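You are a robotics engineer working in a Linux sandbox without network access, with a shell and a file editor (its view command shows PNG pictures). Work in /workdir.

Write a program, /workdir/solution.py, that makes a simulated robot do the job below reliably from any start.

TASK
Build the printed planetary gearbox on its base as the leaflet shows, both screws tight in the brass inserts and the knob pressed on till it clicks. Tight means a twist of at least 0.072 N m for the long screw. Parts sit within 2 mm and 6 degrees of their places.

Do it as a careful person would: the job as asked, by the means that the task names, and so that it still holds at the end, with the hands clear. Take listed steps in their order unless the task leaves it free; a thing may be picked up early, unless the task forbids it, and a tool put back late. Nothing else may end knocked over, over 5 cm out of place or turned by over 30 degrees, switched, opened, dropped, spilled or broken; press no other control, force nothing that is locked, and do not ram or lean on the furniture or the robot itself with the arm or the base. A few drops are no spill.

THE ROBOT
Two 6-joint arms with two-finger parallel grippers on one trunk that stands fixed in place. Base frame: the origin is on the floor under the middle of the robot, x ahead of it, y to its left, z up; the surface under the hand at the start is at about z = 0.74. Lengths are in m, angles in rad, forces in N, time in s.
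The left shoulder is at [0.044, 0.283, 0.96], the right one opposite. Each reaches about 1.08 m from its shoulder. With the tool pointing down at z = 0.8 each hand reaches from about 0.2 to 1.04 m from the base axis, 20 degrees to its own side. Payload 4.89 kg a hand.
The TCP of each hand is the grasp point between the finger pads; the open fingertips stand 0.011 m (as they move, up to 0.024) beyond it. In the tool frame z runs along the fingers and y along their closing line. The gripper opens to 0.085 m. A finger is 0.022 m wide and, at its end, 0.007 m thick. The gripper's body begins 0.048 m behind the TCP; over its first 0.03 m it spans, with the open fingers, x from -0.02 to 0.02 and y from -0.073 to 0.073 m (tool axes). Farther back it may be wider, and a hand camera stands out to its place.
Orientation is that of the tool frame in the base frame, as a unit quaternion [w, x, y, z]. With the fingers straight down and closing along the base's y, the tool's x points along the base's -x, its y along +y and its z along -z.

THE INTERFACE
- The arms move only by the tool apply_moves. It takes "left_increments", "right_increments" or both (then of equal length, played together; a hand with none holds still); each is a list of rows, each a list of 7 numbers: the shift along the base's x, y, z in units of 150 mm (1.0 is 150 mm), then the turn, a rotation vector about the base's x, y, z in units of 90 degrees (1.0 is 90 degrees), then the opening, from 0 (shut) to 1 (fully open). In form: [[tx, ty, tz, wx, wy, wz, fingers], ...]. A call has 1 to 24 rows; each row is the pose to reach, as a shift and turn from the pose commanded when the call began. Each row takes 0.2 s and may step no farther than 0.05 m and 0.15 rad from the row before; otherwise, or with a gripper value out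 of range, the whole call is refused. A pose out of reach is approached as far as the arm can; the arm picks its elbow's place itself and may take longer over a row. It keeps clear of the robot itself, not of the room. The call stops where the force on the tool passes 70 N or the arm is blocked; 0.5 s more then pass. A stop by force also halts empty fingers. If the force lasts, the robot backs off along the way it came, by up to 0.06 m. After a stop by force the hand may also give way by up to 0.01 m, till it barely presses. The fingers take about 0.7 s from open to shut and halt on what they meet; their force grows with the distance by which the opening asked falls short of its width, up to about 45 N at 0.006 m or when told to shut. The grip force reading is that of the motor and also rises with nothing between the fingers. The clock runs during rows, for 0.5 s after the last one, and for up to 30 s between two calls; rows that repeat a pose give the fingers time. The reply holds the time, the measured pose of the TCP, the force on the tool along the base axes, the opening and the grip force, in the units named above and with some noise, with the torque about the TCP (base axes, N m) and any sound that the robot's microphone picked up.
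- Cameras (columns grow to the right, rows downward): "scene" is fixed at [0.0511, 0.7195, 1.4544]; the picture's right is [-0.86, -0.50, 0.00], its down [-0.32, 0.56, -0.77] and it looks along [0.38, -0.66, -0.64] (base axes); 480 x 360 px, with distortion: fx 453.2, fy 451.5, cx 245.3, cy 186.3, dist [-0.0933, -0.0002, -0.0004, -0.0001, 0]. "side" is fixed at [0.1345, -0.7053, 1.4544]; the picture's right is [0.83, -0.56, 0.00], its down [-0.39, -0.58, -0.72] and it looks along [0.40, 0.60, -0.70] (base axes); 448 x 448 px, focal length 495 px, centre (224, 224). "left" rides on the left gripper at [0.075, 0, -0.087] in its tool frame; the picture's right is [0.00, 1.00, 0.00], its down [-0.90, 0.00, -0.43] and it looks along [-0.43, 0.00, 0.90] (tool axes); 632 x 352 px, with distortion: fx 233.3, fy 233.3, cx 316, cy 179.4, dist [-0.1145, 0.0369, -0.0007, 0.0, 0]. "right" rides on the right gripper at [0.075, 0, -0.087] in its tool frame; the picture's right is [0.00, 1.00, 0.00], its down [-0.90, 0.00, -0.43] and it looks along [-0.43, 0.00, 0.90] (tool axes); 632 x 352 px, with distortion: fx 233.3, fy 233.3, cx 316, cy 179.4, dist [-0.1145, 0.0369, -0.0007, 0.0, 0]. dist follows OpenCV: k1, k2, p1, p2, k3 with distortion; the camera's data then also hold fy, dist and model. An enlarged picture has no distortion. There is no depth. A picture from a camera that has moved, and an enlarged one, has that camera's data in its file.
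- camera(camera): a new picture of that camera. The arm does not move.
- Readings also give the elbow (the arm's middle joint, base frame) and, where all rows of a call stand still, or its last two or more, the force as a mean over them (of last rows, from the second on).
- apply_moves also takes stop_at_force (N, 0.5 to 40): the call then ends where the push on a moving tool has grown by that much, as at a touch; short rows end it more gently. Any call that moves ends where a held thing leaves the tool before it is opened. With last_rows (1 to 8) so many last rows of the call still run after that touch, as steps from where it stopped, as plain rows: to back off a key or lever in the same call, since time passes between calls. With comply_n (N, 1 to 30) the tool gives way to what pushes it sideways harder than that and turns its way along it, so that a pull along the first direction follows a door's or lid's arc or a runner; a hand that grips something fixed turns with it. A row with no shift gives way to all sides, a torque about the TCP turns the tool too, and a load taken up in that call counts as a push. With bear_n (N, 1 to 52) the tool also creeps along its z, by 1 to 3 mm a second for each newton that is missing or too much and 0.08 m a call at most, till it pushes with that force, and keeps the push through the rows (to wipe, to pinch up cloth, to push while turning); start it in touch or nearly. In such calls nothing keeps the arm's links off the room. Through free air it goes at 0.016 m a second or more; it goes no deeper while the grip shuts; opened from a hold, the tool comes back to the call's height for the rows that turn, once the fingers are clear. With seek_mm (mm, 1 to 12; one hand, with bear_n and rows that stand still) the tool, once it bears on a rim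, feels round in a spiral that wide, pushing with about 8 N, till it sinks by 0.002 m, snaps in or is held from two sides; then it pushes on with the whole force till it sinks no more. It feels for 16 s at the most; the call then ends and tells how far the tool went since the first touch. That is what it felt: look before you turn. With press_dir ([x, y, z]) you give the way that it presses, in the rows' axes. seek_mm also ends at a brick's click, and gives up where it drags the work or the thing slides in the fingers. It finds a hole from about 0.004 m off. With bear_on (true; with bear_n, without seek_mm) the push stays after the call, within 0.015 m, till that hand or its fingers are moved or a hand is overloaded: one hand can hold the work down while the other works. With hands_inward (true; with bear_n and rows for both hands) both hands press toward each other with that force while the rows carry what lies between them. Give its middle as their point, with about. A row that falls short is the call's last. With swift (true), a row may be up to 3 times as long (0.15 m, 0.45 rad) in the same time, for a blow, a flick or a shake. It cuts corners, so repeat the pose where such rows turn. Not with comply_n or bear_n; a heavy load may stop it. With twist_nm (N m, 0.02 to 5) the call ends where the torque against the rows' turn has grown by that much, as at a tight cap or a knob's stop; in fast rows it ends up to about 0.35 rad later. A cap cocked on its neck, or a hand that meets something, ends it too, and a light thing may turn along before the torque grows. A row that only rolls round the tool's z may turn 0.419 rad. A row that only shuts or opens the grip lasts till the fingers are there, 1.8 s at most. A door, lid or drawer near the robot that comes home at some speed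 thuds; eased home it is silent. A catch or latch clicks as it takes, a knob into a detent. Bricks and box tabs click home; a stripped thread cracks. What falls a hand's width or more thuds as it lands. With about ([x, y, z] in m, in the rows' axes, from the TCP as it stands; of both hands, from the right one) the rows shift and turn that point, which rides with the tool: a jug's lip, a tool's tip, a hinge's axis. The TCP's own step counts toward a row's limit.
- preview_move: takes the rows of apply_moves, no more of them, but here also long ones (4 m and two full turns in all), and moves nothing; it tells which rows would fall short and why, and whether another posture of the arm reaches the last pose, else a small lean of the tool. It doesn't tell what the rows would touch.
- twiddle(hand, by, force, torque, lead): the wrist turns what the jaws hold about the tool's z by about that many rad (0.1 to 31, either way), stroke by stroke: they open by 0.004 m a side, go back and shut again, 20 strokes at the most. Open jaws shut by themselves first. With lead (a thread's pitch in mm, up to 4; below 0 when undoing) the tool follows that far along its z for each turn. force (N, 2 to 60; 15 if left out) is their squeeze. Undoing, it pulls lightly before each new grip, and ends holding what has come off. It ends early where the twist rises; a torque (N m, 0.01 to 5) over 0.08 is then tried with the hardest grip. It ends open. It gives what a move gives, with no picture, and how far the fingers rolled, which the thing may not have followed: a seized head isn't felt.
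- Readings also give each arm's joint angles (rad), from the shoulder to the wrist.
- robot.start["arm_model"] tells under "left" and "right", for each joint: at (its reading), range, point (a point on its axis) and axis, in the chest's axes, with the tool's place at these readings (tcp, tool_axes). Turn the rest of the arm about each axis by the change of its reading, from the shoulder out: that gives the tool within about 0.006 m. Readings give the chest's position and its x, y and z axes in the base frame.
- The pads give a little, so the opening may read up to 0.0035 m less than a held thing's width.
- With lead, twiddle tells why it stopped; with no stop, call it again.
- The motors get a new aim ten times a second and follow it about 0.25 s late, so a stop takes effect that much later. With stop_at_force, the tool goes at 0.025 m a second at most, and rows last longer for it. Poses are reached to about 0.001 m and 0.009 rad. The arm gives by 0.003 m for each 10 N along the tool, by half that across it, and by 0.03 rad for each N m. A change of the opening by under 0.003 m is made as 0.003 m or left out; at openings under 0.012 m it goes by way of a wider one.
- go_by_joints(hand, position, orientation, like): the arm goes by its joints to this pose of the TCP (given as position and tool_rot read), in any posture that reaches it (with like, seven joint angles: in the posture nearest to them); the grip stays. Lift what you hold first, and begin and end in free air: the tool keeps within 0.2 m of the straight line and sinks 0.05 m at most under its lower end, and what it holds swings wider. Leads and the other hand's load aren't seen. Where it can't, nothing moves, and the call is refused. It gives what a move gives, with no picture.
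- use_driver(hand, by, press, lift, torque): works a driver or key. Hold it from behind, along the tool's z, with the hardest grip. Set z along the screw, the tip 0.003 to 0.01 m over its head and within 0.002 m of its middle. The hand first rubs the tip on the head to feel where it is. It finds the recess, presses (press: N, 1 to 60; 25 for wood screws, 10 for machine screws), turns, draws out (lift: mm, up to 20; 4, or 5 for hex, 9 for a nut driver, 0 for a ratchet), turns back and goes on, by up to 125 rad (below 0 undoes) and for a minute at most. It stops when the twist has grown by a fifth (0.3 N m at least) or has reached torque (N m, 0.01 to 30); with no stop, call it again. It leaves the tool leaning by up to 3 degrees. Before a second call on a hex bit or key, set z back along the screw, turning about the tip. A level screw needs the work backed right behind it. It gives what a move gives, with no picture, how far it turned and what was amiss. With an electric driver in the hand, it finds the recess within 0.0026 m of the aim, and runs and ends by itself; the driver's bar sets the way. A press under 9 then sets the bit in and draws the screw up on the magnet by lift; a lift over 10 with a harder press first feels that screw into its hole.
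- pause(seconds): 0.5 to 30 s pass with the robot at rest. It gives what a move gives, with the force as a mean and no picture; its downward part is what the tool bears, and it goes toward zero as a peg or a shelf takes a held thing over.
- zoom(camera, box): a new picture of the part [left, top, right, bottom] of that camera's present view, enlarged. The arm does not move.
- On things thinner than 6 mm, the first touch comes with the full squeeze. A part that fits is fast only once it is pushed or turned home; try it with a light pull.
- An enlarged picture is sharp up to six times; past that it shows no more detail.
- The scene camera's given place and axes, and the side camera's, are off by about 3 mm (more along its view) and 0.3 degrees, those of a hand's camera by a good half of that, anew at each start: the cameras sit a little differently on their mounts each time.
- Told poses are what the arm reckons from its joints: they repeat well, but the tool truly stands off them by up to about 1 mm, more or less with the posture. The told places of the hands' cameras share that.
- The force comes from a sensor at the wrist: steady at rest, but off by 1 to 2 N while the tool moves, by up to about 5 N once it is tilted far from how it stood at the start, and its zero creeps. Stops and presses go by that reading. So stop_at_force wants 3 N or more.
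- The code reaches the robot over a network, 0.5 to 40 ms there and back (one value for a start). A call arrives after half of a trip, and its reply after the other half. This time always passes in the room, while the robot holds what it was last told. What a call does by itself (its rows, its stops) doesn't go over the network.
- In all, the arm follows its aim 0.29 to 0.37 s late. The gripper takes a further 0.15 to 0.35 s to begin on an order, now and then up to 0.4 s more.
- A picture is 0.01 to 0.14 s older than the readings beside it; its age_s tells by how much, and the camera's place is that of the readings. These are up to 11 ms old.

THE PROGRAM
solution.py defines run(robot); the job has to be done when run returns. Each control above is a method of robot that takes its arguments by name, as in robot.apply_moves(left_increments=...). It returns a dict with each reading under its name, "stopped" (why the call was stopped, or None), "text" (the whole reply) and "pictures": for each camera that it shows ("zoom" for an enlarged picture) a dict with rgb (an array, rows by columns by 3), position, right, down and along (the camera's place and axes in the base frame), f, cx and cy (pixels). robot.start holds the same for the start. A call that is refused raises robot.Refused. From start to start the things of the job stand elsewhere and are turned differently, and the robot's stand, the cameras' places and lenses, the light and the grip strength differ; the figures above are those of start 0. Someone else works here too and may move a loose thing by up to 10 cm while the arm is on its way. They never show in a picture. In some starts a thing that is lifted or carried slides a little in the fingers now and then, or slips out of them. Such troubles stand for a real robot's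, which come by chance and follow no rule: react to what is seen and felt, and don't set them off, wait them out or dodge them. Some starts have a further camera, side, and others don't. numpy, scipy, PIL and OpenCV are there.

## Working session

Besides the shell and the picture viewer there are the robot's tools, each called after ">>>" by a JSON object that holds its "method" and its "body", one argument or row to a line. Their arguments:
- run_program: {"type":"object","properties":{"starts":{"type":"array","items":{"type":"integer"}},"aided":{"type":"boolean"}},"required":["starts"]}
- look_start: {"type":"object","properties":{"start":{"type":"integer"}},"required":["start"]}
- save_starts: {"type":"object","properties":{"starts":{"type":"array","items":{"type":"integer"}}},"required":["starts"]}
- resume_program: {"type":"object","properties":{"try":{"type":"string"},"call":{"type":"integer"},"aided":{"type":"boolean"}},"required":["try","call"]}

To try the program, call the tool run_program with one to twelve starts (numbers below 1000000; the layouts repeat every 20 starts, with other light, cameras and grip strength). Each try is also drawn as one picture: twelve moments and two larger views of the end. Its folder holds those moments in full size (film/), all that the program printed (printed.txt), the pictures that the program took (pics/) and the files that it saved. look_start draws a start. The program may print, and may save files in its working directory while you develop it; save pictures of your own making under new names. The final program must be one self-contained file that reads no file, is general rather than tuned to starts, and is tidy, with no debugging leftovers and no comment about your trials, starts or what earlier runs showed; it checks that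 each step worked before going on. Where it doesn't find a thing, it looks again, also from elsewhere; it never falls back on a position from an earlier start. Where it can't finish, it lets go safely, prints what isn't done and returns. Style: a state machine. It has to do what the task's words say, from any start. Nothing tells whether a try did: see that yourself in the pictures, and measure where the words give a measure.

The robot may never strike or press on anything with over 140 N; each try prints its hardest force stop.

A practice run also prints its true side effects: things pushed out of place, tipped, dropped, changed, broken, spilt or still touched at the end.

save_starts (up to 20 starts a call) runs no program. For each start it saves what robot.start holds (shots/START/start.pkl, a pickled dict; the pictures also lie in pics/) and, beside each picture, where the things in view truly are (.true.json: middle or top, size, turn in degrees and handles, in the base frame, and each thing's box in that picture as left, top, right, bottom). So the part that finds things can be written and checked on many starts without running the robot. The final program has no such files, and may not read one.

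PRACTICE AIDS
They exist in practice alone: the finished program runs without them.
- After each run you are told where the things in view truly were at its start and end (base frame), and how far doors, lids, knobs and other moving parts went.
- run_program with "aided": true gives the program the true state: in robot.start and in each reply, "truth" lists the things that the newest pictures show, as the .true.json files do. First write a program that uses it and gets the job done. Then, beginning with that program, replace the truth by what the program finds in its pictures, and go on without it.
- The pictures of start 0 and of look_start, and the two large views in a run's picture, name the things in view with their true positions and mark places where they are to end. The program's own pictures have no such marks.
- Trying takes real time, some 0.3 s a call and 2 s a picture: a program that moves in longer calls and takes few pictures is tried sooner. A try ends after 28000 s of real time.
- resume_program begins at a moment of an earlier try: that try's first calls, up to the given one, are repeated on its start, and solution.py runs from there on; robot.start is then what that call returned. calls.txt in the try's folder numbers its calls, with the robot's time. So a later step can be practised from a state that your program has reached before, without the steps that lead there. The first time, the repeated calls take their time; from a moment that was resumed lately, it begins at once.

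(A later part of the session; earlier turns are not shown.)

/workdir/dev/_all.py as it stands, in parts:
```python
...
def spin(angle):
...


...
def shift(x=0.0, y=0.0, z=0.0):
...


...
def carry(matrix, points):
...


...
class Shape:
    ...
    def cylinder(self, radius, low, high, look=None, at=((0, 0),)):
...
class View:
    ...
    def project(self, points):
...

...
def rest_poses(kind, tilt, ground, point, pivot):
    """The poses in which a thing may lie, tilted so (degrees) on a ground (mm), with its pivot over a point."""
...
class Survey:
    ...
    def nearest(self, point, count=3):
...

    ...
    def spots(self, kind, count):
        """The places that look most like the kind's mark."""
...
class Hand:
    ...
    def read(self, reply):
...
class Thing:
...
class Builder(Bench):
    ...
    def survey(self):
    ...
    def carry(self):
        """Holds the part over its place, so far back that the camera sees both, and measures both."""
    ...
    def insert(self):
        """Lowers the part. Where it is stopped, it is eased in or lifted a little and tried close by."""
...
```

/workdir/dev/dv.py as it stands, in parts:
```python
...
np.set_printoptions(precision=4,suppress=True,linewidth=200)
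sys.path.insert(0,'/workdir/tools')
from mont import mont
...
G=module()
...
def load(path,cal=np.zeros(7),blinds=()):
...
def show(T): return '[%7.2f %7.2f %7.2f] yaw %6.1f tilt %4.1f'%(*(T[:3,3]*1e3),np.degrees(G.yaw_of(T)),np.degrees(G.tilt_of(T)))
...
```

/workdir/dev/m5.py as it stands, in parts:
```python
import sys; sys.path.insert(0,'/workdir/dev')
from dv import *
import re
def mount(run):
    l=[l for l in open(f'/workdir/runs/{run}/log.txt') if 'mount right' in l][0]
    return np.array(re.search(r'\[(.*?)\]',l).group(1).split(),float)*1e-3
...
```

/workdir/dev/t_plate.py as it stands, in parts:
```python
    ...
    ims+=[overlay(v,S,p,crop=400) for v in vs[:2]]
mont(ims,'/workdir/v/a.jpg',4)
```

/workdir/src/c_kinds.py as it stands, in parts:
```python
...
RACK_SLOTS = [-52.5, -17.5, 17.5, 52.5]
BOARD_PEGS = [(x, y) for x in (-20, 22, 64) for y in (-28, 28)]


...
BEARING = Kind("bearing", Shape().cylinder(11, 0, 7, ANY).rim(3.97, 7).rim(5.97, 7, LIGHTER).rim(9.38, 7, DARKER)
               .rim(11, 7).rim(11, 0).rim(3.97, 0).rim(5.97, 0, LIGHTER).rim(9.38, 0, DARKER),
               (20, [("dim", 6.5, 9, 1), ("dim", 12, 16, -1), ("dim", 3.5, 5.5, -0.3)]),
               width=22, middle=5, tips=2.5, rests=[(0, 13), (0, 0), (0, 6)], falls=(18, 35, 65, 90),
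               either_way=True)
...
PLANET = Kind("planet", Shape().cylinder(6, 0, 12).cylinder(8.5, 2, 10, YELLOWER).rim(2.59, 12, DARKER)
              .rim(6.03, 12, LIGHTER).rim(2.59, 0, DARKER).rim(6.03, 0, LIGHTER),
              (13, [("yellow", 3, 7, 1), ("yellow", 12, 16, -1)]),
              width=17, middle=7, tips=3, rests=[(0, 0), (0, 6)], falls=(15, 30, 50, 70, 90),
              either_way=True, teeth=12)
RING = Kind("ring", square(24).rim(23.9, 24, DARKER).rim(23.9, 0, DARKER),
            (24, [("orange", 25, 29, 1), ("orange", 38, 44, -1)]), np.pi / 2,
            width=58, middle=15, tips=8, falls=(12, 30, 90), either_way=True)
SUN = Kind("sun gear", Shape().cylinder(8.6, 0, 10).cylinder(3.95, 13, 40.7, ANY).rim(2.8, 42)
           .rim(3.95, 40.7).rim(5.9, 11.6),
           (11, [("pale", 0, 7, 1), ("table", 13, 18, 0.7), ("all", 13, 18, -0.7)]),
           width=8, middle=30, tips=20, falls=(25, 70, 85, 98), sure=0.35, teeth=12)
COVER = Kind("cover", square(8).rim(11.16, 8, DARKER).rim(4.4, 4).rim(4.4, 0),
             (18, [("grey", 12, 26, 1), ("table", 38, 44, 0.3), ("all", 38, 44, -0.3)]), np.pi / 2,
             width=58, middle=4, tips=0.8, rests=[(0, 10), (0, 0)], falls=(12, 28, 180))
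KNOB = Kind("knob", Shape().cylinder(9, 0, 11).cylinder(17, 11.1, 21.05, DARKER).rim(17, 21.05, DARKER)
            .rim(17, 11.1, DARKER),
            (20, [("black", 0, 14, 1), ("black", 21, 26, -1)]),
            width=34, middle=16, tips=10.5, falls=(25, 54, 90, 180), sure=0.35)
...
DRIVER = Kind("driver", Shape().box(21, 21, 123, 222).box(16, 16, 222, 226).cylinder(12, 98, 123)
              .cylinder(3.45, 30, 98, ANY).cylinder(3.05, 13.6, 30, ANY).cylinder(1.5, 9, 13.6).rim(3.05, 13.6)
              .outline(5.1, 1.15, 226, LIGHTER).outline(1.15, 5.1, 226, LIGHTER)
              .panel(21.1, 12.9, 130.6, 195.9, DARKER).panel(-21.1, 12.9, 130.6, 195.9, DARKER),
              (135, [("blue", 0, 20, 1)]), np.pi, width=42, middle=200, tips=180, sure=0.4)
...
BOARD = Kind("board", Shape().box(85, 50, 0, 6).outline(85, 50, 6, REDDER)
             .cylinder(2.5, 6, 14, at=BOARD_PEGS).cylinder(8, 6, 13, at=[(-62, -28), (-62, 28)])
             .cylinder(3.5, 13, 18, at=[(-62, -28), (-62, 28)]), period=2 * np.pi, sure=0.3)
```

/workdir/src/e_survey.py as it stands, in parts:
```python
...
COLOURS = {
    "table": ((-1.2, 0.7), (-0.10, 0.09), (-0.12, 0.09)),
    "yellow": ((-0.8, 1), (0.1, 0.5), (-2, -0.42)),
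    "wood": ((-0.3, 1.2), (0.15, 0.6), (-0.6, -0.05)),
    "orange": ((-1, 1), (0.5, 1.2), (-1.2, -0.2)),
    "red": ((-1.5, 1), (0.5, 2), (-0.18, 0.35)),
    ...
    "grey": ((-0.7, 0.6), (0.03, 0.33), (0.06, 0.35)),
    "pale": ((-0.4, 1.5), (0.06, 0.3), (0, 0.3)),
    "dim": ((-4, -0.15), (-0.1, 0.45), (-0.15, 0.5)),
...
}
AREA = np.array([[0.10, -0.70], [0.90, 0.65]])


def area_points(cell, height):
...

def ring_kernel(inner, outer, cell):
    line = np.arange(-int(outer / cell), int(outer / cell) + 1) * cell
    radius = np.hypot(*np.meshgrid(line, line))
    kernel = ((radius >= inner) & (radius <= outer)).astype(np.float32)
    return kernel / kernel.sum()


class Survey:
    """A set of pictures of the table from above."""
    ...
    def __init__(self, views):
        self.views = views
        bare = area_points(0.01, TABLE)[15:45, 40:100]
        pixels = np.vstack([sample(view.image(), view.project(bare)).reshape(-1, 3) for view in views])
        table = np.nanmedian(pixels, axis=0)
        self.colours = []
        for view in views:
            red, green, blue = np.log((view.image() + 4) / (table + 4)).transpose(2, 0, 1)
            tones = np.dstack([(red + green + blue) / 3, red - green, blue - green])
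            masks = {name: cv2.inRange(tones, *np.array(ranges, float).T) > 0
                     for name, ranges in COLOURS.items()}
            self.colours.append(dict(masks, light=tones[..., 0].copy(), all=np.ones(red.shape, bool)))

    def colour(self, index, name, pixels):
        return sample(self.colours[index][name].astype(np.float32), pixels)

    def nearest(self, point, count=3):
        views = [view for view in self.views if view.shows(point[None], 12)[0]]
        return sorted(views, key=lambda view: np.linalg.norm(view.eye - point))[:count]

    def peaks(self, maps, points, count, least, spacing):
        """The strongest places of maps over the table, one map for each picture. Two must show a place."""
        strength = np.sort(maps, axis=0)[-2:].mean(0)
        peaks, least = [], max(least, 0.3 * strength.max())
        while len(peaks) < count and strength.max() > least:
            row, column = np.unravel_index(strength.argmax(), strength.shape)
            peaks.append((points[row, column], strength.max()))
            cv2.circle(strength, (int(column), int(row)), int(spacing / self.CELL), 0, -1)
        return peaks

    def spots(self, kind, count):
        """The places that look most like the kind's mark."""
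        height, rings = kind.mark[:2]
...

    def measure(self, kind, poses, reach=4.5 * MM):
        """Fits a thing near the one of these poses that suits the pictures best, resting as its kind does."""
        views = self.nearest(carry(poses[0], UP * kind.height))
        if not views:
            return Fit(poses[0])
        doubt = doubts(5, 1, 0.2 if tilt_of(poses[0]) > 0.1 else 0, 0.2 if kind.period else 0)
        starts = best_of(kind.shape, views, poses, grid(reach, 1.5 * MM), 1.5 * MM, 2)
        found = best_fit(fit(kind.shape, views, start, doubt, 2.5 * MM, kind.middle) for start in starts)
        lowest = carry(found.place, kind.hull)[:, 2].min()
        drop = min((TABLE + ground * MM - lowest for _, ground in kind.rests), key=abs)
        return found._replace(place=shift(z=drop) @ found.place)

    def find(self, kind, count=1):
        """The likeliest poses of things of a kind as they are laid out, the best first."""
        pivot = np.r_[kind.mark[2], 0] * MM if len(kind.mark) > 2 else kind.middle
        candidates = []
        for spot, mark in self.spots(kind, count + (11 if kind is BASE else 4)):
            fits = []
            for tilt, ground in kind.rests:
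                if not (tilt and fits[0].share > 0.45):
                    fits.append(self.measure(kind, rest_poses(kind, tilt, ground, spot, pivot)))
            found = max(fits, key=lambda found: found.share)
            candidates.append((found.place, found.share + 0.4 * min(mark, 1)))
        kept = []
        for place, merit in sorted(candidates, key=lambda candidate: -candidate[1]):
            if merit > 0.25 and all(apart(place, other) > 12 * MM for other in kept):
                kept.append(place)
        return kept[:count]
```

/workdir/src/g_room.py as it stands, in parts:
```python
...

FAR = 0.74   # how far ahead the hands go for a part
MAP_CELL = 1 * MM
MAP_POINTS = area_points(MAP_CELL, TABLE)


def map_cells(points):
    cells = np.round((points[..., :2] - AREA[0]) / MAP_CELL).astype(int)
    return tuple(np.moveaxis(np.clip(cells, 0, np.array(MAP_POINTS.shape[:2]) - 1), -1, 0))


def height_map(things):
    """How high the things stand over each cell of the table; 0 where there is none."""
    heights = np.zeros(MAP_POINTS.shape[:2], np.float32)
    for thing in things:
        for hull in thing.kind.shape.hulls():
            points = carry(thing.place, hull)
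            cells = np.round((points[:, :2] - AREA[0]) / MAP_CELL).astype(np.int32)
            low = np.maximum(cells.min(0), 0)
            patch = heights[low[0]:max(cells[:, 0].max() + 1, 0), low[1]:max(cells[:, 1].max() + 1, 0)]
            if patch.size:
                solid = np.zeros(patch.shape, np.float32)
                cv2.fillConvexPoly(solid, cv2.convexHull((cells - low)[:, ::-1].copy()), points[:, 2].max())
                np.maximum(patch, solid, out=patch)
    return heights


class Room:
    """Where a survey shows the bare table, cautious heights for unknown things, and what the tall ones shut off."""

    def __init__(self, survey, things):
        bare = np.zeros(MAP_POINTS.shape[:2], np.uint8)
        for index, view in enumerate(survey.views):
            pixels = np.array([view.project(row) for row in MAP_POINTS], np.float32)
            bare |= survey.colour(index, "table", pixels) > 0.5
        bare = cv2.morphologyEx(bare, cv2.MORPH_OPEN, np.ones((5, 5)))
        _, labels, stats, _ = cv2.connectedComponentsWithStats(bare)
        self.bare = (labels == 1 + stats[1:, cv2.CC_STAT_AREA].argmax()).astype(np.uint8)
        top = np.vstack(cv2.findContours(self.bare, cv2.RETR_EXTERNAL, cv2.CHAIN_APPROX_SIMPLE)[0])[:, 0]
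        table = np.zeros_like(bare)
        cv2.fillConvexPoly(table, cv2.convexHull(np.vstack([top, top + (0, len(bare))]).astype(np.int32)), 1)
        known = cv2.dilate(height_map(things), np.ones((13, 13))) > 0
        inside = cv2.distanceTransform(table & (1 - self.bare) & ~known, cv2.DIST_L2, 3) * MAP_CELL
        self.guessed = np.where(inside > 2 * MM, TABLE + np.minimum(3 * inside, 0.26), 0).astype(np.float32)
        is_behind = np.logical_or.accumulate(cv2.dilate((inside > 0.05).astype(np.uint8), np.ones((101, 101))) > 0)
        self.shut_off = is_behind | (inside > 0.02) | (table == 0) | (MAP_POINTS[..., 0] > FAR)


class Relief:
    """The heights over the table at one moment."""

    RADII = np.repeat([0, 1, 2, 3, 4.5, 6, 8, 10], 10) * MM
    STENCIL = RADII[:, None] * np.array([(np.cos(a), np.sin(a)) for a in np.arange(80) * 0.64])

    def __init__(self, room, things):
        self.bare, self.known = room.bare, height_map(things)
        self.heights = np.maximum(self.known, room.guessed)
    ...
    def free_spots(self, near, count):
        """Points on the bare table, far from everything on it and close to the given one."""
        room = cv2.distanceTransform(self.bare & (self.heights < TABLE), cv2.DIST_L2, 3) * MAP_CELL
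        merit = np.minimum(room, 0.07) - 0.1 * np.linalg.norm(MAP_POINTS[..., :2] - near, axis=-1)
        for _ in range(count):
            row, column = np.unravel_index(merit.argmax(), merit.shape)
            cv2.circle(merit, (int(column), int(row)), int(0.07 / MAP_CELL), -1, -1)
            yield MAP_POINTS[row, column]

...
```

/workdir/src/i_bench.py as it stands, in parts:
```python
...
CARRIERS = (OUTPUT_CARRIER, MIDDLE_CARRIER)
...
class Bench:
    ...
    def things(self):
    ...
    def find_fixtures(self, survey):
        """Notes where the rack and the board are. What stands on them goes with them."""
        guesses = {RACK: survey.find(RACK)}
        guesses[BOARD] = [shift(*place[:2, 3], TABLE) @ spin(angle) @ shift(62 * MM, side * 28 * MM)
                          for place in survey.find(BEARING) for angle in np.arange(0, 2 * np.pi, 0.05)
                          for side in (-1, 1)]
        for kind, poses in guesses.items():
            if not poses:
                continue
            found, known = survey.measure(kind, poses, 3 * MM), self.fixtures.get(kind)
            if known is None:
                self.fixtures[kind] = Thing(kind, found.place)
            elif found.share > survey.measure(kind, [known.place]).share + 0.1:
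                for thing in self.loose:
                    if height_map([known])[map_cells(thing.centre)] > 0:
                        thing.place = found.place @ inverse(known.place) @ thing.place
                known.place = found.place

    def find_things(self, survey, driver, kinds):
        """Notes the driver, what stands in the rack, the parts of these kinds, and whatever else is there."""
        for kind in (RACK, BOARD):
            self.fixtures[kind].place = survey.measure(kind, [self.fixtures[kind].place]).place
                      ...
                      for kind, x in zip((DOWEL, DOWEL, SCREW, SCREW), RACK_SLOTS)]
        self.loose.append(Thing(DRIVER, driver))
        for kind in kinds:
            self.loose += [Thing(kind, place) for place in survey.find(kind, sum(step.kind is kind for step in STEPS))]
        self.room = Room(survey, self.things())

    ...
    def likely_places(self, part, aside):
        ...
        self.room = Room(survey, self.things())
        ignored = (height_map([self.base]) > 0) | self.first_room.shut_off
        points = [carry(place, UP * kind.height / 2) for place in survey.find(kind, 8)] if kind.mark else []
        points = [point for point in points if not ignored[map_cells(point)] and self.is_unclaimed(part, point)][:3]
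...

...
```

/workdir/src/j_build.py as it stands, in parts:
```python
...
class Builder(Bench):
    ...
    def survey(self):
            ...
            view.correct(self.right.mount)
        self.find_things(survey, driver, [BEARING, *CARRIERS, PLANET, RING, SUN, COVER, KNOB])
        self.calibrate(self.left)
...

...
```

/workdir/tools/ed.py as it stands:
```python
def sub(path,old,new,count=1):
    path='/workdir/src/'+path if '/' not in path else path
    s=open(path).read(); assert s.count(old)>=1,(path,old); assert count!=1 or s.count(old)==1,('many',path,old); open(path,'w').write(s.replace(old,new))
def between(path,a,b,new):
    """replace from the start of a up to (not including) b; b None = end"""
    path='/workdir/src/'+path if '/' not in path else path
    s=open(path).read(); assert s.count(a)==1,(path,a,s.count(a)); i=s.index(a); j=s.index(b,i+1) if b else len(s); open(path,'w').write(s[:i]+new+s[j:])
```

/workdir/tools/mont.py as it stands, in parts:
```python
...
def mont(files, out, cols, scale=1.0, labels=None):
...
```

```bash
cd /workdir && cat > /tmp/e.py <<'E'
import sys; sys.path.insert(0,'/workdir/tools')
from ed import *
f='src/g_room.py'
s=open(f).read()
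a=s.index('FAR = 0.74'); b=s.index('def height_map')
s=s[:a]+s[b:]
a=s.index('class Room:'); b=s.index('class Relief:')
s=s[:a]+'''class Room:
    """Where a survey shows the bare table, and cautious heights for whatever it shows beside the known things."""

    def __init__(self, survey, things):
        known = cv2.dilate(height_map(things), np.ones((13, 13))) > 0
        inside = depth_map(survey.covered & ~known)
        self.bare = survey.bare
        self.guessed = np.where(inside > 2 * MM, TABLE + np.minimum(3 * inside, 0.26), 0).astype(np.float32)


'''+s[b:]
s=s.replace('room = cv2.distanceTransform(self.bare & (self.heights < TABLE), cv2.DIST_L2, 3) * MAP_CELL','room = depth_map(self.bare & (self.heights < TABLE))')
open(f,'w').write(s)
f='src/e_survey.py'
sub(f,'''def ring_kernel(''','''MAP_CELL = 1 * MM
MAP_POINTS = area_points(MAP_CELL, TABLE)


def map_cells(points):
    cells = np.round((points[..., :2] - AREA[0]) / MAP_CELL).astype(int)
    return tuple(np.moveaxis(np.clip(cells, 0, np.array(MAP_POINTS.shape[:2]) - 1), -1, 0))


def depth_map(mask):
    """How far each cell lies inside a part of the map."""
    return cv2.distanceTransform(mask.astype(np.uint8), cv2.DIST_L2, 3) * MAP_CELL


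def ring_kernel(''')
sub(f,'''AREA = np.array([[0.10, -0.70], [0.90, 0.65]])
''','''AREA = np.array([[0.10, -0.70], [0.90, 0.65]])
FAR = 0.75   # how far ahead the hands go for a part
''')
sub(f,'''all=np.ones(red.shape, bool)))

''','''all=np.ones(red.shape, bool)))
        self.bare, self.covered, self.shut_off = self.map_table()

    def map_table(self):
        """Maps of the table: where it is bare, where it is covered, and where no part is to be expected.

        That is off the table, and on or behind a large thing such as the leaflet with its pictures of parts.
        """
        bare = np.zeros(MAP_POINTS.shape[:2], np.uint8)
        for index, view in enumerate(self.views):
            pixels = np.array([view.project(row) for row in MAP_POINTS], np.float32)
            bare |= self.colour(index, "table", pixels) > 0.5
        _, labels, stats, _ = cv2.connectedComponentsWithStats(cv2.morphologyEx(bare, cv2.MORPH_OPEN, np.ones((5, 5))))
        bare = labels == 1 + stats[1:, cv2.CC_STAT_AREA].argmax()
        top, table = np.argwhere(bare)[::7, ::-1], np.zeros(bare.shape, np.uint8)
        cv2.fillConvexPoly(table, cv2.convexHull(np.vstack([top, top + (0, len(bare))]).astype(np.int32)), 1)
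        covered = (table > 0) & ~bare
        large = depth_map(depth_map(covered) < 0.065) < 0.065
        return bare, covered, np.logical_or.accumulate(large) | (table == 0) | (MAP_POINTS[..., 0] > FAR)

''')
sub(f,'''        strength = np.sort(maps, axis=0)[-2:].mean(0)
''','''        strength = np.sort(maps, axis=0)[-2:].mean(0) * np.where(self.shut_off[map_cells(points)], 0.4, 1)
''')
sub(f,'''            candidates.append((found.place, found.share + 0.4 * min(mark, 1)))''','''            candidates.append((found.place, found.share + 0.4 * min(mark, 1) - 0.2 * self.shut_off[map_cells(spot)]))''')
f='src/i_bench.py'
sub(f,'''        ignored = (height_map([self.base]) > 0) | self.first_room.shut_off
''','''        ignored = (height_map([self.base]) > 0) | (self.first_room.guessed > TABLE + 0.06) | survey.shut_off
''')
E
python3 /tmp/e.py; cat dev/truth.py; cat > dev/t_sv.py <<'E'
"""the survey's finds against the truth, on all runs with a first survey"""
import sys,time; sys.path.insert(0,'/workdir/dev')
from m5 import *
from truth import things
import pickle,re
KK={'base':(G.BASE,1,'base'),'bearing':(G.BEARING,2,'bearing'),'oc':(G.OUTPUT_CARRIER,1,'output'),'mc':(G.MIDDLE_CARRIER,1,'middle'),'planet':(G.PLANET,6,'planet'),'ring':(G.RING,2,'ring'),'sun':(G.SUN,1,'sun'),'cover':(G.COVER,1,'cover'),'knob':(G.KNOB,1,'knob'),'rack':(G.RACK,1,'rack')}
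names=sys.argv[1].split(',') if sys.argv[1]!='all' else list(KK)
ims=[];lab=[]
for d in sorted(sum((glob.glob('/workdir/runs/'+p) for p in sys.argv[2:]),[])):
    fs=sorted(glob.glob(d+'/survey*.pkl'),key=lambda f:int(re.findall(r'survey(\d+)',f)[0]))
    if not fs: continue
    s=int(d.split('start')[-1]); t0=time.time(); S=G.Survey(pickle.load(open(fs[0],'rb'))); out=[]
    for n in names:
        K,cnt,tn=KK[n]; merits=[]
        F=S.find(K,cnt+1); T=np.array([t['centre'] for t in things(s%20) if tn in t['name']]).reshape(-1,3)
        sh=[S.measure(K,[p]).share for p in F]
        e=[np.linalg.norm(T[:,:2]-G.carry(p,G.UP*K.height/2)[:2],axis=1).min()*1e3 if len(T) else -1 for p in F[:cnt]]
        bad=[(G.carry(p,G.UP*0)[:2]*1e3).round().tolist() for p,x in zip(F,e) if x>9]
        out.append('%s %.0f/%.0f%s%s'%(n[:4],100*min(sh[:cnt],default=0),100*sh[cnt] if len(sh)>cnt else 0,' MISSING' if len(F)<cnt else '',' !!%s'%bad if bad else ''))
    print(d[-11:],'%.0fs'%(time.time()-t0),' '.join(out),flush=True)
    ims.append(cv2.resize(np.dstack([S.shut_off*160,S.bare*90,S.covered*120]).astype(np.uint8)[::-1,::-1],None,fx=.2,fy=.2,interpolation=cv2.INTER_AREA)); lab.append(d[-11:])
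mont(ims,'/workdir/v/a.jpg',6,1,lab)
E
timeout 550 python3 dev/t_sv.py sun,knob,cover '028*' '027*' '023*' '022*'
```

```text
import pickle,json,glob,numpy as np
def things(s):
    T={}
    for f in sorted(glob.glob(f'/workdir/shots/{s%20}/pics/*.true.json')):
        for t in json.load(open(f))['things']:
            if 'centre' in t: T[tuple(t['centre'])]=t
    return list(T.values())
022_start40 6s sun 39/25 knob 76/16 cove 83/25
022_start41 7s sun 43/17 knob 84/15 cove 84/23
022_start42 7s sun 36/25 knob 71/20 cove 85/21
022_start43 5s sun 28/27 knob 44/10 cove 79/64
022_start44 6s sun 47/22 knob 78/6 cove 85/18
022_start45 6s sun 33/25 knob 61/11 cove 68/32
022_start48 7s sun 25/22 !![[662.0, 182.0]] knob 78/13 cove 82/17
022_start51 7s sun 43/31 knob 79/17 cove 72/37
023_start69 7s sun 42/20 knob 79/10 cove 81/33
023_start70 7s sun 39/30 knob 78/10 cove 83/21
023_start72 7s sun 45/25 knob 84/14 cove 88/24
023_start73 7s sun 52/25 knob 83/4 cove 88/21
023_start74 6s sun 46/28 knob 81/29 cove 77/19
023_start75 7s sun 49/35 knob 82/8 cove 84/34
023_start76 7s sun 45/29 knob 78/5 cove 86/17
023_start77 7s sun 45/24 knob 78/11 cove 84/26
023_start78 7s sun 50/24 knob 78/11 cove 79/39
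023_start79 6s sun 47/27 knob 80/22 cove 84/25
028_start80 6s sun 34/30 knob 79/0 cove 72/35
028_start81 5s sun 45/22 knob 84/18 cove 81/29
028_start82 5s sun 45/24 knob 77/13 cove 86/33
028_start83 5s sun 40/28 knob 81/12 cove 82/30
028_start84 5s sun 24/24 !![[606.0, 2.0]] knob 83/14 cove 84/33
028_start85 7s sun 49/33 knob 80/10 cove 80/35
028_start86 6s sun 42/21 knob 81/4 cove 80/29
028_start87 5s sun 52/27 knob 82/15 cove 87/35
```

```bash
cd /workdir && cat > /tmp/s.py <<'E'
import sys,time; sys.path.insert(0,'/workdir/dev')
from m5 import *
from truth import things
import pickle,re
ims=[];lab=[]
for r in ('028_start84','022_start48','022_start43','028_start80','023_start73','022_start45'):
    d='/workdir/runs/'+r
    fs=sorted(glob.glob(d+'/survey*.pkl'),key=lambda f:int(re.findall(r'survey(\d+)',f)[0]))
    S=G.Survey(pickle.load(open(fs[0],'rb'))); s=int(r[9:])
    T=[t['centre'] for t in things(s) if 'sun' in t['name']][0]
    p=G.shift(T[0],T[1],.74); f=S.measure(G.SUN,[p])
    print(r,T,show(f.place),'%.2f'%f.share,[((x[:2]*1e3).round().tolist(),round(float(m),2)) for x,m in S.spots(G.SUN,6)])
    for v in S.nearest(p[:3,3]):
        c=v.project(np.array(T)).astype(int); im=np.pad(v.rgb,((30,30),(30,30),(0,0)))[c[1]:c[1]+60,c[0]:c[0]+60,::-1]
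        ims.append(cv2.resize(im,None,fx=4,fy=4,interpolation=cv2.INTER_CUBIC)); lab.append(r[-2:])
mont(ims,'/workdir/v/a.jpg',6,1,lab)
E
python3 /tmp/s.py
```

```text
028_start84 [0.421, -0.333, 0.761] [ 421.88 -332.52  740.00] yaw   -0.0 tilt  0.0 0.49 [([600.0, 27.0], 0.79), ([601.0, 3.0], 0.79), ([598.0, 15.0], 0.73), ([603.0, -9.0], 0.72), ([564.0, 182.0], 0.69), ([393.0, -160.0], 0.68)]
022_start48 [0.594, -0.22, 0.761] [ 593.82 -219.25  740.00] yaw    0.0 tilt  0.0 0.44 [([489.0, 45.0], 0.7), ([486.0, -60.0], 0.7), ([663.0, 177.0], 0.68), ([703.0, -225.0], 0.68), ([555.0, -193.0], 0.67), ([486.0, -16.0], 0.66)]
022_start43 [0.572, -0.218, 0.761] [ 571.77 -219.40  740.00] yaw   -0.0 tilt  0.0 0.27 [([570.0, -213.0], 0.78), ([594.0, 56.0], 0.72), ([571.0, -225.0], 0.7), ([487.0, 75.0], 0.69), ([543.0, -66.0], 0.69), ([583.0, -58.0], 0.68)]
028_start80 [0.454, -0.277, 0.761] [ 453.88 -279.06  740.00] yaw    0.0 tilt  0.0 0.37 [([451.0, -279.0], 0.9), ([600.0, 206.0], 0.8), ([600.0, 185.0], 0.73), ([628.0, -198.0], 0.69), ([394.0, 51.0], 0.69), ([423.0, -43.0], 0.67)]
023_start73 [0.219, -0.305, 0.761] [ 219.34 -305.47  740.00] yaw    0.0 tilt  0.0 0.50 [([220.0, -307.0], 0.89), ([517.0, 11.0], 0.71), ([613.0, 68.0], 0.7), ([412.0, 21.0], 0.69), ([658.0, -339.0], 0.68), ([511.0, -64.0], 0.66)]
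022_start45 [0.284, 0.023, 0.761] [ 283.81   24.30  740.00] yaw   -0.0 tilt  0.0 0.32 [([285.0, 20.0], 0.89), ([493.0, -51.0], 0.69), ([627.0, -285.0], 0.69), ([492.0, 56.0], 0.69), ([663.0, 122.0], 0.67), ([417.0, -51.0], 0.66)]
```

View /workdir/v/a.jpg

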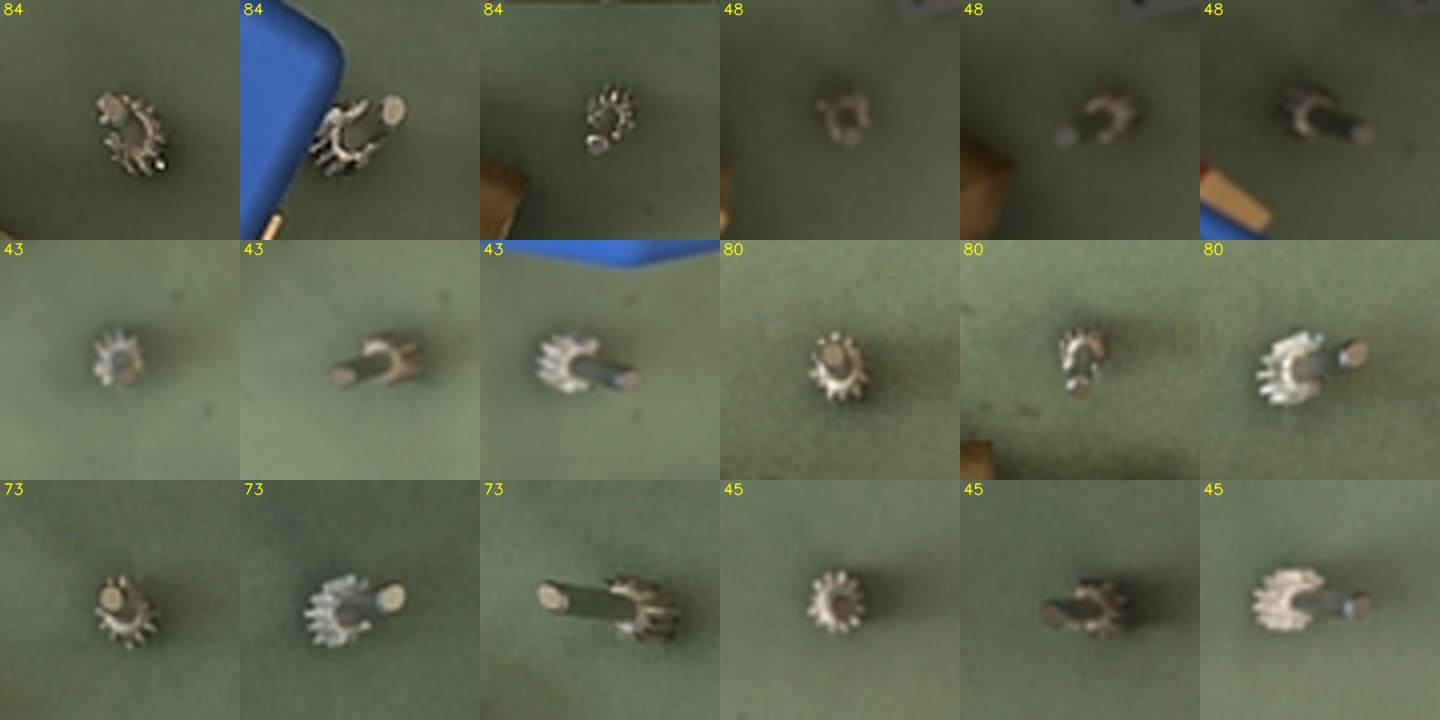

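```bash
cd /workdir && cat > /tmp/s.py <<'E'
import sys,time; sys.path.insert(0,'/workdir/dev')
from m5 import *
from truth import things
import pickle,re
opts={'old':(((-0.4, 1.5), (0.06, 0.3), (0, 0.3)),[("pale", 0, 7, 1), ("table", 13, 18, 0.7), ("all", 13, 18, -0.7)]),
'a':(((-1.4, 1.5), (0.06, 0.45), (-0.1, 0.35)),[("pale", 0, 8, 1), ("table", 13, 18, 1.3), ("all", 13, 18, -1.3)]),
'b':(((-1.4, 1.5), (0.06, 0.45), (-0.1, 0.35)),[("pale", 3, 8, 1.5), ("pale", 13, 18, -2)]),
'c':(((-1.4, 1.5), (0.07, 0.45), (-0.2, 0.35)),[("pale", 3, 8, 1.5), ("pale", 13, 18, -1), ("table", 13, 18, 1), ("all", 13, 18, -1)]),
}
for d in sorted(sum((glob.glob('/workdir/runs/'+p) for p in ('028*','023*','022*')),[])):
    fs=sorted(glob.glob(d+'/survey*.pkl'),key=lambda f:int(re.findall(r'survey(\d+)',f)[0]))
    if not fs: continue
    s=int(d.split('start')[-1]); V=pickle.load(open(fs[0],'rb')); o=[]
    T=[t['centre'] for t in things(s) if 'sun' in t['name']][0]
    for k,(col,mark) in opts.items():
        G.COLOURS['pale']=col; G.SUN.mark=(11,mark); S=G.Survey(V)
        sp=S.spots(G.SUN,12); e=[np.linalg.norm(x[:2]-T[:2])*1e3 for x,m in sp]; i=int(np.argmin(e))
        other=max([m for (x,m),ee in zip(sp,e) if ee>20],default=0)
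        o.append('%s: #%d %.0fmm %.2f/%.2f'%(k,i,e[i],sp[i][1],other))
    print(d[-7:],' | '.join(o),flush=True)
E
sed -i 's/large = depth_map(depth_map(covered) < 0.065) < 0.065/large = depth_map(depth_map(covered) < 0.065) < 0.072/' src/e_survey.py; timeout 560 python3 /tmp/s.py
```

```text
start40 old: #0 2mm 0.86/0.84 | a: #0 3mm 0.88/0.71 | b: #2 3mm 1.30/1.34 | c: #0 7mm 1.25/1.02
start41 old: #0 2mm 0.86/0.75 | a: #0 2mm 0.94/0.51 | b: #0 2mm 1.40/1.23 | c: #0 4mm 1.33/0.77
start42 old: #0 2mm 0.99/0.74 | a: #0 0mm 0.99/0.63 | b: #0 0mm 1.43/1.29 | c: #0 0mm 1.46/1.13
start43 old: #0 6mm 0.78/0.72 | a: #1 5mm 0.65/0.47 | b: #3 7mm 1.13/1.44 | c: #0 7mm 1.17/0.84
start44 old: #0 0mm 0.85/0.72 | a: #0 2mm 1.00/0.50 | b: #0 2mm 1.48/1.27 | c: #0 2mm 1.48/0.84
start45 old: #0 3mm 0.89/0.69 | a: #1 1mm 0.82/0.91 | b: #2 3mm 1.25/1.39 | c: #0 3mm 1.16/0.87
start48 old: #4 48mm 0.67/0.70 | a: #0 2mm 1.00/0.83 | b: #0 2mm 1.47/1.39 | c: #0 2mm 1.46/1.03
start51 old: #1 3mm 0.72/0.73 | a: #0 4mm 0.83/0.67 | b: #2 4mm 1.22/1.29 | c: #0 4mm 1.15/0.67
start69 old: #0 3mm 0.80/0.71 | a: #0 1mm 0.91/0.60 | b: #0 1mm 1.35/1.26 | c: #0 2mm 1.27/1.15
start70 old: #0 4mm 0.81/0.75 | a: #0 4mm 0.88/0.55 | b: #0 4mm 1.30/1.27 | c: #0 4mm 1.21/0.83
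start72 old: #0 2mm 0.83/0.69 | a: #3 306mm 1.00/1.00 | b: #0 1mm 1.26/1.15 | c: #0 1mm 1.24/1.14
start73 old: #0 2mm 0.89/0.71 | a: #0 1mm 0.90/0.61 | b: #0 1mm 1.32/1.22 | c: #0 1mm 1.24/1.00
start74 old: #0 4mm 0.83/0.73 | a: #0 5mm 0.82/0.48 | b: #3 4mm 1.18/1.25 | c: #0 5mm 1.14/0.77
start75 old: #0 1mm 0.92/0.71 | a: #0 4mm 0.97/0.88 | b: #0 4mm 1.45/1.23 | c: #0 4mm 1.42/1.09
start76 old: #0 3mm 0.98/0.83 | a: #1 4mm 0.99/1.00 | b: #0 5mm 1.46/1.20 | c: #0 4mm 1.46/1.04
start77 old: #0 2mm 0.76/0.70 | a: #0 2mm 0.76/0.61 | b: #4 2mm 1.11/1.32 | c: #0 2mm 1.02/0.87
start78 old: #0 4mm 0.82/0.69 | a: #0 4mm 0.86/0.77 | b: #2 4mm 1.26/1.37 | c: #0 5mm 1.19/1.12
start79 old: #0 2mm 0.91/0.76 | a: #0 4mm 0.93/0.68 | b: #0 4mm 1.35/1.34 | c: #0 3mm 1.34/1.00
start80 old: #0 3mm 0.90/0.80 | a: #0 3mm 0.94/0.68 | b: #0 3mm 1.40/1.31 | c: #0 3mm 1.35/0.95
start81 old: #0 4mm 0.95/0.74 | a: #0 4mm 0.91/0.50 | b: #0 4mm 1.35/1.32 | c: #0 4mm 1.29/0.78
start82 old: #0 6mm 0.89/0.68 | a: #0 2mm 0.98/0.58 | b: #2 1mm 1.37/1.42 | c: #0 2mm 1.41/1.10
start83 old: #0 3mm 0.98/0.72 | a: #3 3mm 0.96/1.00 | b: #0 3mm 1.44/1.32 | c: #0 6mm 1.39/0.93
start84 old: #4 2mm 0.66/0.70 | a: #0 3mm 0.99/0.68 | b: #0 5mm 1.47/1.31 | c: #0 3mm 1.46/0.79
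start85 old: #0 2mm 0.80/0.69 | a: #0 1mm 0.77/0.46 | b: #2 2mm 1.16/1.27 | c: #0 2mm 1.00/0.88
start86 old: #0 5mm 0.97/0.82 | a: #0 4mm 0.98/0.74 | b: #0 4mm 1.45/1.27 | c: #0 6mm 1.43/1.07
start87 old: #0 5mm 0.97/0.70 | a: #0 5mm 0.94/0.62 | b: #0 5mm 1.39/1.30 | c: #0 5mm 1.36/1.14
```

```bash
cd /workdir && cat > /tmp/e.py <<'E'
import sys; sys.path.insert(0,'/workdir/tools')
from ed import *
sub('src/e_survey.py','"pale": ((-0.4, 1.5), (0.06, 0.3), (0, 0.3))','"pale": ((-1.4, 1.5), (0.07, 0.45), (-0.2, 0.35))')
sub('src/c_kinds.py','[("pale", 0, 7, 1), ("table", 13, 18, 0.7), ("all", 13, 18, -0.7)]','[("pale", 3, 8, 1.1), ("pale", 13, 18, -0.75), ("table", 13, 18, 0.75), ("all", 13, 18, -0.75)]')
sub('src/e_survey.py','reach=4.5 * MM):','reach=6 * MM):')
E
python3 /tmp/e.py; python3 -c "
import sys; sys.path.insert(0,'dev'); import dv"; (python3 dev/t_sv.py all '028*' '022*' > /tmp/sv1.txt 2>&1 &) ; sleep 3; timeout 570 python3 dev/t_sv.py all '023*' ; cat /tmp/sv1.txt
```

```text
023_start69 49s base 88/20 bear 53/43 oc 58/27 mc 53/30 plan 52/0 ring 66/10 sun 42/26 cove 81/33 knob 79/19 rack 85/30
023_start70 65s base 92/19 bear 50/43 oc 66/23 mc 66/30 plan 66/12 ring 80/0 sun 39/29 cove 83/21 knob 78/15 rack 91/30
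023_start72 66s base 93/21 bear 54/46 oc 65/24 mc 60/30 plan 73/0 ring 83/16 sun 45/26 cove 88/24 knob 84/15 rack 95/9
023_start73 48s base 97/20 bear 50/22 oc 69/30 mc 69/27 plan 73/11 ring 90/19 sun 52/24 cove 88/37 knob 83/10 rack 92/33
023_start74 52s base 95/20 bear 49/43 oc 66/35 mc 65/32 plan 70/0 ring 81/0 sun 46/24 cove 77/21 knob 81/29 rack 91/30
023_start75 46s base 95/21 bear 49/44 oc 75/26 mc 65/31 plan 80/0 ring 84/0 sun 49/35 cove 84/34 knob 82/10 rack 92/16
023_start76 64s base 94/24 bear 54/47 oc 73/30 mc 59/29 plan 80/0 ring 88/0 sun 45/29 cove 86/17 knob 78/7 rack 92/31
023_start77 61s base 89/19 bear 50/18 oc 69/28 mc 67/35 plan 78/13 ring 83/0 sun 45/18 cove 84/38 knob 78/11 rack 93/30
023_start78 72s base 91/19 bear 53/37 oc 66/33 mc 58/29 plan 72/17 ring 84/0 sun 50/15 cove 79/39 knob 78/13 rack 95/27
022_start40 67s base 93/13 bear 49/40 oc 71/26 mc 51/24 plan 73/11 ring 71/0 sun 39/25 cove 83/25 knob 76/18 rack 90/28
022_start41 61s base 94/14 bear 39/20 oc 58/30 mc 64/31 plan 69/13 ring 78/0 sun 43/28 cove 84/23 knob 84/15 rack 88/43
022_start42 54s base 85/22 bear 46/23 oc 61/23 mc 52/27 plan 48/0 ring 70/0 sun 36/30 cove 85/30 knob 71/19 rack 77/16
022_start43 59s base 89/12 bear 47/43 oc 64/26 mc 33/22 plan 37/14 ring 72/11 sun 28/32 cove 79/64 knob 44/13 rack 90/12
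022_start44 54s base 88/16 bear 43/43 oc 69/29 mc 62/32 plan 77/17 ring 87/0 sun 47/39 cove 85/31 knob 78/7 rack 91/31
022_start45 65s base 82/19 bear 49/35 oc 44/26 mc 53/25 plan 56/0 ring 54/18 sun 33/31 cove 68/32 knob 61/11 rack 79/20
022_start48 67s base 82/18 bear 42/41 oc 60/40 mc 58/29 plan 59/4 ring 68/14 sun 45/31 cove 82/18 knob 78/13 rack 83/6
022_start51 81s base 90/14 bear 51/44 oc 65/26 mc 59/27 plan 68/15 ring 76/14 sun 43/28 cove 72/38 knob 79/17 rack 81/21
```

```bash
cd /workdir && cat > /tmp/s.py <<'E'
import sys,time; sys.path.insert(0,'/workdir/dev')
from m5 import *
from truth import things
import pickle,re
for r in ('022_start41','022_start43','022_start44','022_start48','023_start74','023_start75'):
    d='/workdir/runs/'+r
    fs=sorted(glob.glob(d+'/survey*.pkl'),key=lambda f:int(re.findall(r'survey(\d+)',f)[0]))
    S=G.Survey(pickle.load(open(fs[0],'rb'))); s=int(r[9:]); K=G.BEARING; o=[]
    for spot,mark in S.spots(K,6):
        f=max((S.measure(K,G.rest_poses(K,t,g,spot,K.middle)) for t,g in K.rests),key=lambda f:f.share)
        t=min(things(s),key=lambda t:np.linalg.norm(np.array(t['centre'][:2])-f.place[:2,3]))
        o.append('%s %.0f:%.2f+%.2f'%(t['name'][:7],np.linalg.norm(np.array(t['centre'][:2])-f.place[:2,3])*1e3,f.share,0.4*min(mark,1)))
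    print(r,' | '.join(o))
E
python3 /tmp/s.py; tail -9 /tmp/sv1.txt
```

```text
022_start41 ball be 2:0.41+0.31 | ball be 2:0.41+0.28 | gearbox 9:0.18+0.16 | gearbox 11:0.20+0.15 | sun gea 13:0.15+0.15 | ring ge 14:0.14+0.14
022_start43 ball be 2:0.47+0.26 | ball be 2:0.52+0.25 | gearbox 2:0.33+0.24 | output  96:0.43+0.24 | ring ge 13:0.16+0.18 | ring ge 11:0.13+0.14
022_start44 ball be 1:0.46+0.31 | ball be 1:0.43+0.27 | dowel p 78:0.43+0.26 | gearbox 6:0.18+0.17 | ring ge 17:0.15+0.16 | gearbox 7:0.18+0.16
022_start48 ball be 1:0.47+0.29 | ball be 1:0.42+0.27 | sun gea 77:0.42+0.21 | gearbox 1:0.30+0.19 | planet  17:0.22+0.16 | ring ge 11:0.13+0.15
023_start74 ball be 1:0.48+0.32 | ball be 0:0.49+0.31 | dowel p 102:0.42+0.25 | gearbox 4:0.21+0.20 | ring ge 12:0.19+0.17 | sun gea 16:0.16+0.14
023_start75 ball be 1:0.51+0.31 | ball be 1:0.49+0.29 | dowel p 71:0.44+0.21 | ring ge 12:0.14+0.17 | gearbox 3:0.20+0.17 | ring ge 13:0.16+0.16
022_start40 67s base 93/13 bear 49/40 oc 71/26 mc 51/24 plan 73/11 ring 71/0 sun 39/25 cove 83/25 knob 76/18 rack 90/28
022_start41 61s base 94/14 bear 39/20 oc 58/30 mc 64/31 plan 69/13 ring 78/0 sun 43/28 cove 84/23 knob 84/15 rack 88/43
022_start42 54s base 85/22 bear 46/23 oc 61/23 mc 52/27 plan 48/0 ring 70/0 sun 36/30 cove 85/30 knob 71/19 rack 77/16
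022_start43 59s base 89/12 bear 47/43 oc 64/26 mc 33/22 plan 37/14 ring 72/11 sun 28/32 cove 79/64 knob 44/13 rack 90/12
022_start44 54s base 88/16 bear 43/43 oc 69/29 mc 62/32 plan 77/17 ring 87/0 sun 47/39 cove 85/31 knob 78/7 rack 91/31
022_start45 65s base 82/19 bear 49/35 oc 44/26 mc 53/25 plan 56/0 ring 54/18 sun 33/31 cove 68/32 knob 61/11 rack 79/20
022_start48 67s base 82/18 bear 42/41 oc 60/40 mc 58/29 plan 59/4 ring 68/14 sun 45/31 cove 82/18 knob 78/13 rack 83/6
022_start51 81s base 90/14 bear 51/44 oc 65/26 mc 59/27 plan 68/15 ring 76/14 sun 43/28 cove 72/38 knob 79/17 rack 81/21
028_start80 67s base 86/23 bear 47/35 oc 65/42 mc 49/24 plan 64/10 ring 71/0 sun 34/30 cove 72/35 knob 79/0 rack 90/28
```

```bash
cd /workdir && python3 - <<'E'
import sys; sys.path.insert(0,'dev')
from truth import things
for s in range(20): print(s,[t['centre'][2] for t in things(s) if 'bearing' in t['name']],end='; ')
E
cat > /tmp/e.py <<'E'
import sys; sys.path.insert(0,'/workdir/tools')
from ed import *
f='src/i_bench.py'
sub(f,'''        guesses[BOARD] = [shift(*place[:2, 3], TABLE) @ spin(angle) @ shift(62 * MM, side * 28 * MM)
                          for place in survey.find(BEARING) for angle in np.arange(0, 2 * np.pi, 0.05)
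                          for side in (-1, 1)]
''','''        guesses[BOARD] = [shift(*place[:2, 3], TABLE) @ spin(angle) @ shift(-x * MM, -y * MM)
                          for place in survey.find(BEARING, 2) for angle in np.arange(0, 2 * np.pi, 0.05)
                          for x, y in BEARING_PEGS]
''')
sub(f,'''        """Notes the driver, what stands in the rack, the parts of these kinds, and whatever else is there."""''',
'''        """Notes the driver, what the rack and the board hold, the parts of these kinds, and whatever else is there."""''')
sub(f,'''        self.loose.append(Thing(DRIVER, driver))
''','''        self.loose += [Thing(BEARING, self.fixtures[BOARD].place @ shift(x * MM, y * MM, 13 * MM)) for x, y in BEARING_PEGS]
        self.loose.append(Thing(DRIVER, driver))
''')
sub('src/j_build.py','[BEARING, *CARRIERS, PLANET, RING, SUN, COVER, KNOB]','[*CARRIERS, PLANET, RING, SUN, COVER, KNOB]')
f='src/c_kinds.py'
sub(f,'''BOARD_PEGS = [(x, y) for x in (-20, 22, 64) for y in (-28, 28)]
''','''PLANET_PEGS = [(x, y) for x in (-20, 22, 64) for y in (-28, 28)]
BEARING_PEGS = [(-62, -28), (-62, 28)]
''')
sub(f,'''             .cylinder(2.5, 6, 14, at=BOARD_PEGS).cylinder(8, 6, 13, at=[(-62, -28), (-62, 28)])
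             .cylinder(3.5, 13, 18, at=[(-62, -28), (-62, 28)]), period=2 * np.pi, sure=0.3)''','''             .cylinder(2.5, 6, 14, at=PLANET_PEGS).cylinder(8, 6, 13, at=BEARING_PEGS)
             .cylinder(3.5, 13, 18, at=BEARING_PEGS), period=2 * np.pi, sure=0.3)''')
E
python3 /tmp/e.py; cat dev/fakeall.sh; cat dev/fake.py | head -70
```

```text
0 [0.756, 0.756]; 1 [0.756, 0.756]; 2 [0.756, 0.756]; 3 [0.756, 0.756]; 4 [0.756, 0.756]; 5 [0.756, 0.756]; 6 [0.756, 0.756]; 7 [0.756, 0.756]; 8 [0.756, 0.756]; 9 [0.756, 0.756]; 10 [0.756, 0.756]; 11 [0.756, 0.756]; 12 [0.756, 0.756]; 13 [0.756, 0.756]; 14 [0.756, 0.756]; 15 [0.756, 0.756]; 16 [0.756, 0.756]; 17 [0.756, 0.756]; 18 [0.756, 0.756]; 19 [0.756, 0.756]; #!/bin/bash
cd /workdir
printf "%s\n" 022_start40 022_start41 022_start42 022_start43 022_start44 022_start45 018_start6 018_start7 022_start48 023_start69 023_start70 022_start51 023_start72 023_start73 023_start74 023_start75 023_start76 023_start77 023_start78 023_start79 | xargs -P2 -I{} sh -c "python3 dev/fake.py {} $1 2>&1 | tail -1 | sed 's/^/{} /'"
"""kinematic stand-in for the robot: real survey pictures, every later fit returns its prior"""
import sys,os,glob,pickle,time; sys.path.insert(0,'/workdir/dev')
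run=sys.argv[1]; os.makedirs('/tmp/fake/'+run,exist_ok=True)
import dv; from dv import G,np,pic,show
import wrap as W
from scipy.spatial.transform import Rotation
os.chdir('/tmp/fake/'+run)
N=int(run.split('start')[-1])
class Refused(Exception): pass
class Fake:
    Refused=Refused
    def __init__(s):
        s.start=pickle.load(open('/workdir/shots/%d/start.pkl'%(N%20),'rb')); s.T={}; s.w={}; s.t=0; s.k=0
        s.pics=sorted(glob.glob('/workdir/runs/%s/pics/*_zoom.png'%run))[:8]; s.seat={}
        for h in ('left','right'):
            w,x,y,z=s.start[h+'_tool_rot']; s.T[h]=G.pose(s.start[h+'_position'],Rotation.from_quat([x,y,z,w]).as_matrix()); s.w[h]=0.085
            s.seat[h]=G.CAMERA_SEAT
    def reply(s):
        r={'t':s.t,'stopped':None,'text':''}
        for h,T in s.T.items():
            x,y,z,w=Rotation.from_matrix(T[:3,:3]).as_quat(); r.update({h+'_tool_rot':[w,x,y,z],h+'_position':T[:3,3].copy(),h+'_width':s.w[h],h+'_force':[0,0,0]})
        return r
    def apply_moves(s,left_increments=None,right_increments=None,**o):
        h='left' if left_increments else 'right'; rows=np.array(left_increments or right_increments); assert 1<=len(rows)<=24
        prev=np.zeros(3),np.eye(3)
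        for r in rows:
            cur=r[:3]*0.15,G.turn(r[3:6]*np.pi/2)
            if np.linalg.norm(cur[0]-prev[0])>0.05 or np.linalg.norm(G.turn_vector(cur[1]@prev[1].T))>0.15 or not 0<=r[6]<=1: raise Refused('row too long')
            prev=cur
        T=s.T[h]; s.T[h]=G.pose(T[:3,3]+cur[0],cur[1]@T[:3,:3]); s.t+=0.2*len(rows)+0.5; s.w[h]=rows[-1,6]*0.085
        B=s.B
        if B.steadying and h=='left' and o.get('stop_at_force')==5: s.T[h][2,3]+=0.005
        if B.part is not None and B.hand.name==h and s.w[h]<B.part.kind.width and (B.hand.load or np.linalg.norm(B.part.middle-s.T[h][:3,3])<0.04): s.w[h]=B.part.kind.width-0.001
        return s.reply()
    def use_driver(s,**k): return dict(s.reply(),stopped='the twist has grown')
    def pause(s,**k): return s.reply()
    def zoom(s,camera,box):
        r=s.reply(); s.k+=1
        if s.k<=8: p=pic(s.pics[s.k-1])
        else:
            C=s.T[camera]@s.seat[camera]; z=632/(box[2]-box[0]); f=233.3*z
            p=dict(position=C[:3,3],right=C[:3,0],down=C[:3,1],along=C[:3,2],f=f,cx=(316-box[0])*z,cy=(179-box[1])*z,rgb=np.zeros((352,632,3),np.uint8))
            if s.k==9: stub()
        r['pictures']={'zoom':p}; return r
def stub():
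    real=G.fit
    G.fit=lambda shape,views,place,*a,**k:real(shape,views,place,*a,**k) if views[0].rgb.any() else G.Fit(place,0.9,100); G.locate=lambda kind,views,place,*a,**k:G.Fit(place,0.9,100)
    G.fit_held=lambda kind,views,tool,grasp:(G.Fit(tool@grasp,0.9,100),False)
    G.to_tooth=lambda k,v,p:p; G.calibrate=lambda v,sh,p:(np.zeros(7),p)
    G.rummage=lambda kind,v,pt,g:G.Fit(G.shift(*pt[:2],0.74),0.9,100)
F=Fake()
YAW={0:100,1:100,2:107,3:100,4:65,5:66,6:90,7:90,8:90,9:90,10:76,11:94,12:94,13:56,14:90,15:77,16:92,17:115,18:85,19:89}
def find_driver(self,survey):
    spot=survey.spots(G.DRIVER,1)[0][0]; p=G.shift(*spot[:2],0.74)@G.spin(np.radians(YAW[N%20])); self.fixtures[G.BLOCK]=G.Thing(G.BLOCK,p); return p
G.Bench.find_driver=find_driver
old=[f for f in sorted(glob.glob('state*.pkl')) if f!='state0000.pkl'][:1] if len(sys.argv)<3 else []
for f in glob.glob('state*.pkl'):
    if f not in old: os.remove(f)
def hook(B,state):
    F.B=B
    if old:
        F.k=99; stub()
        for h in (B.left,B.right): F.T[h.name]=h.tool; F.w[h.name]=h.width
W.main(F,hook=hook,resume=os.path.abspath(old[0]) if old else None)
```

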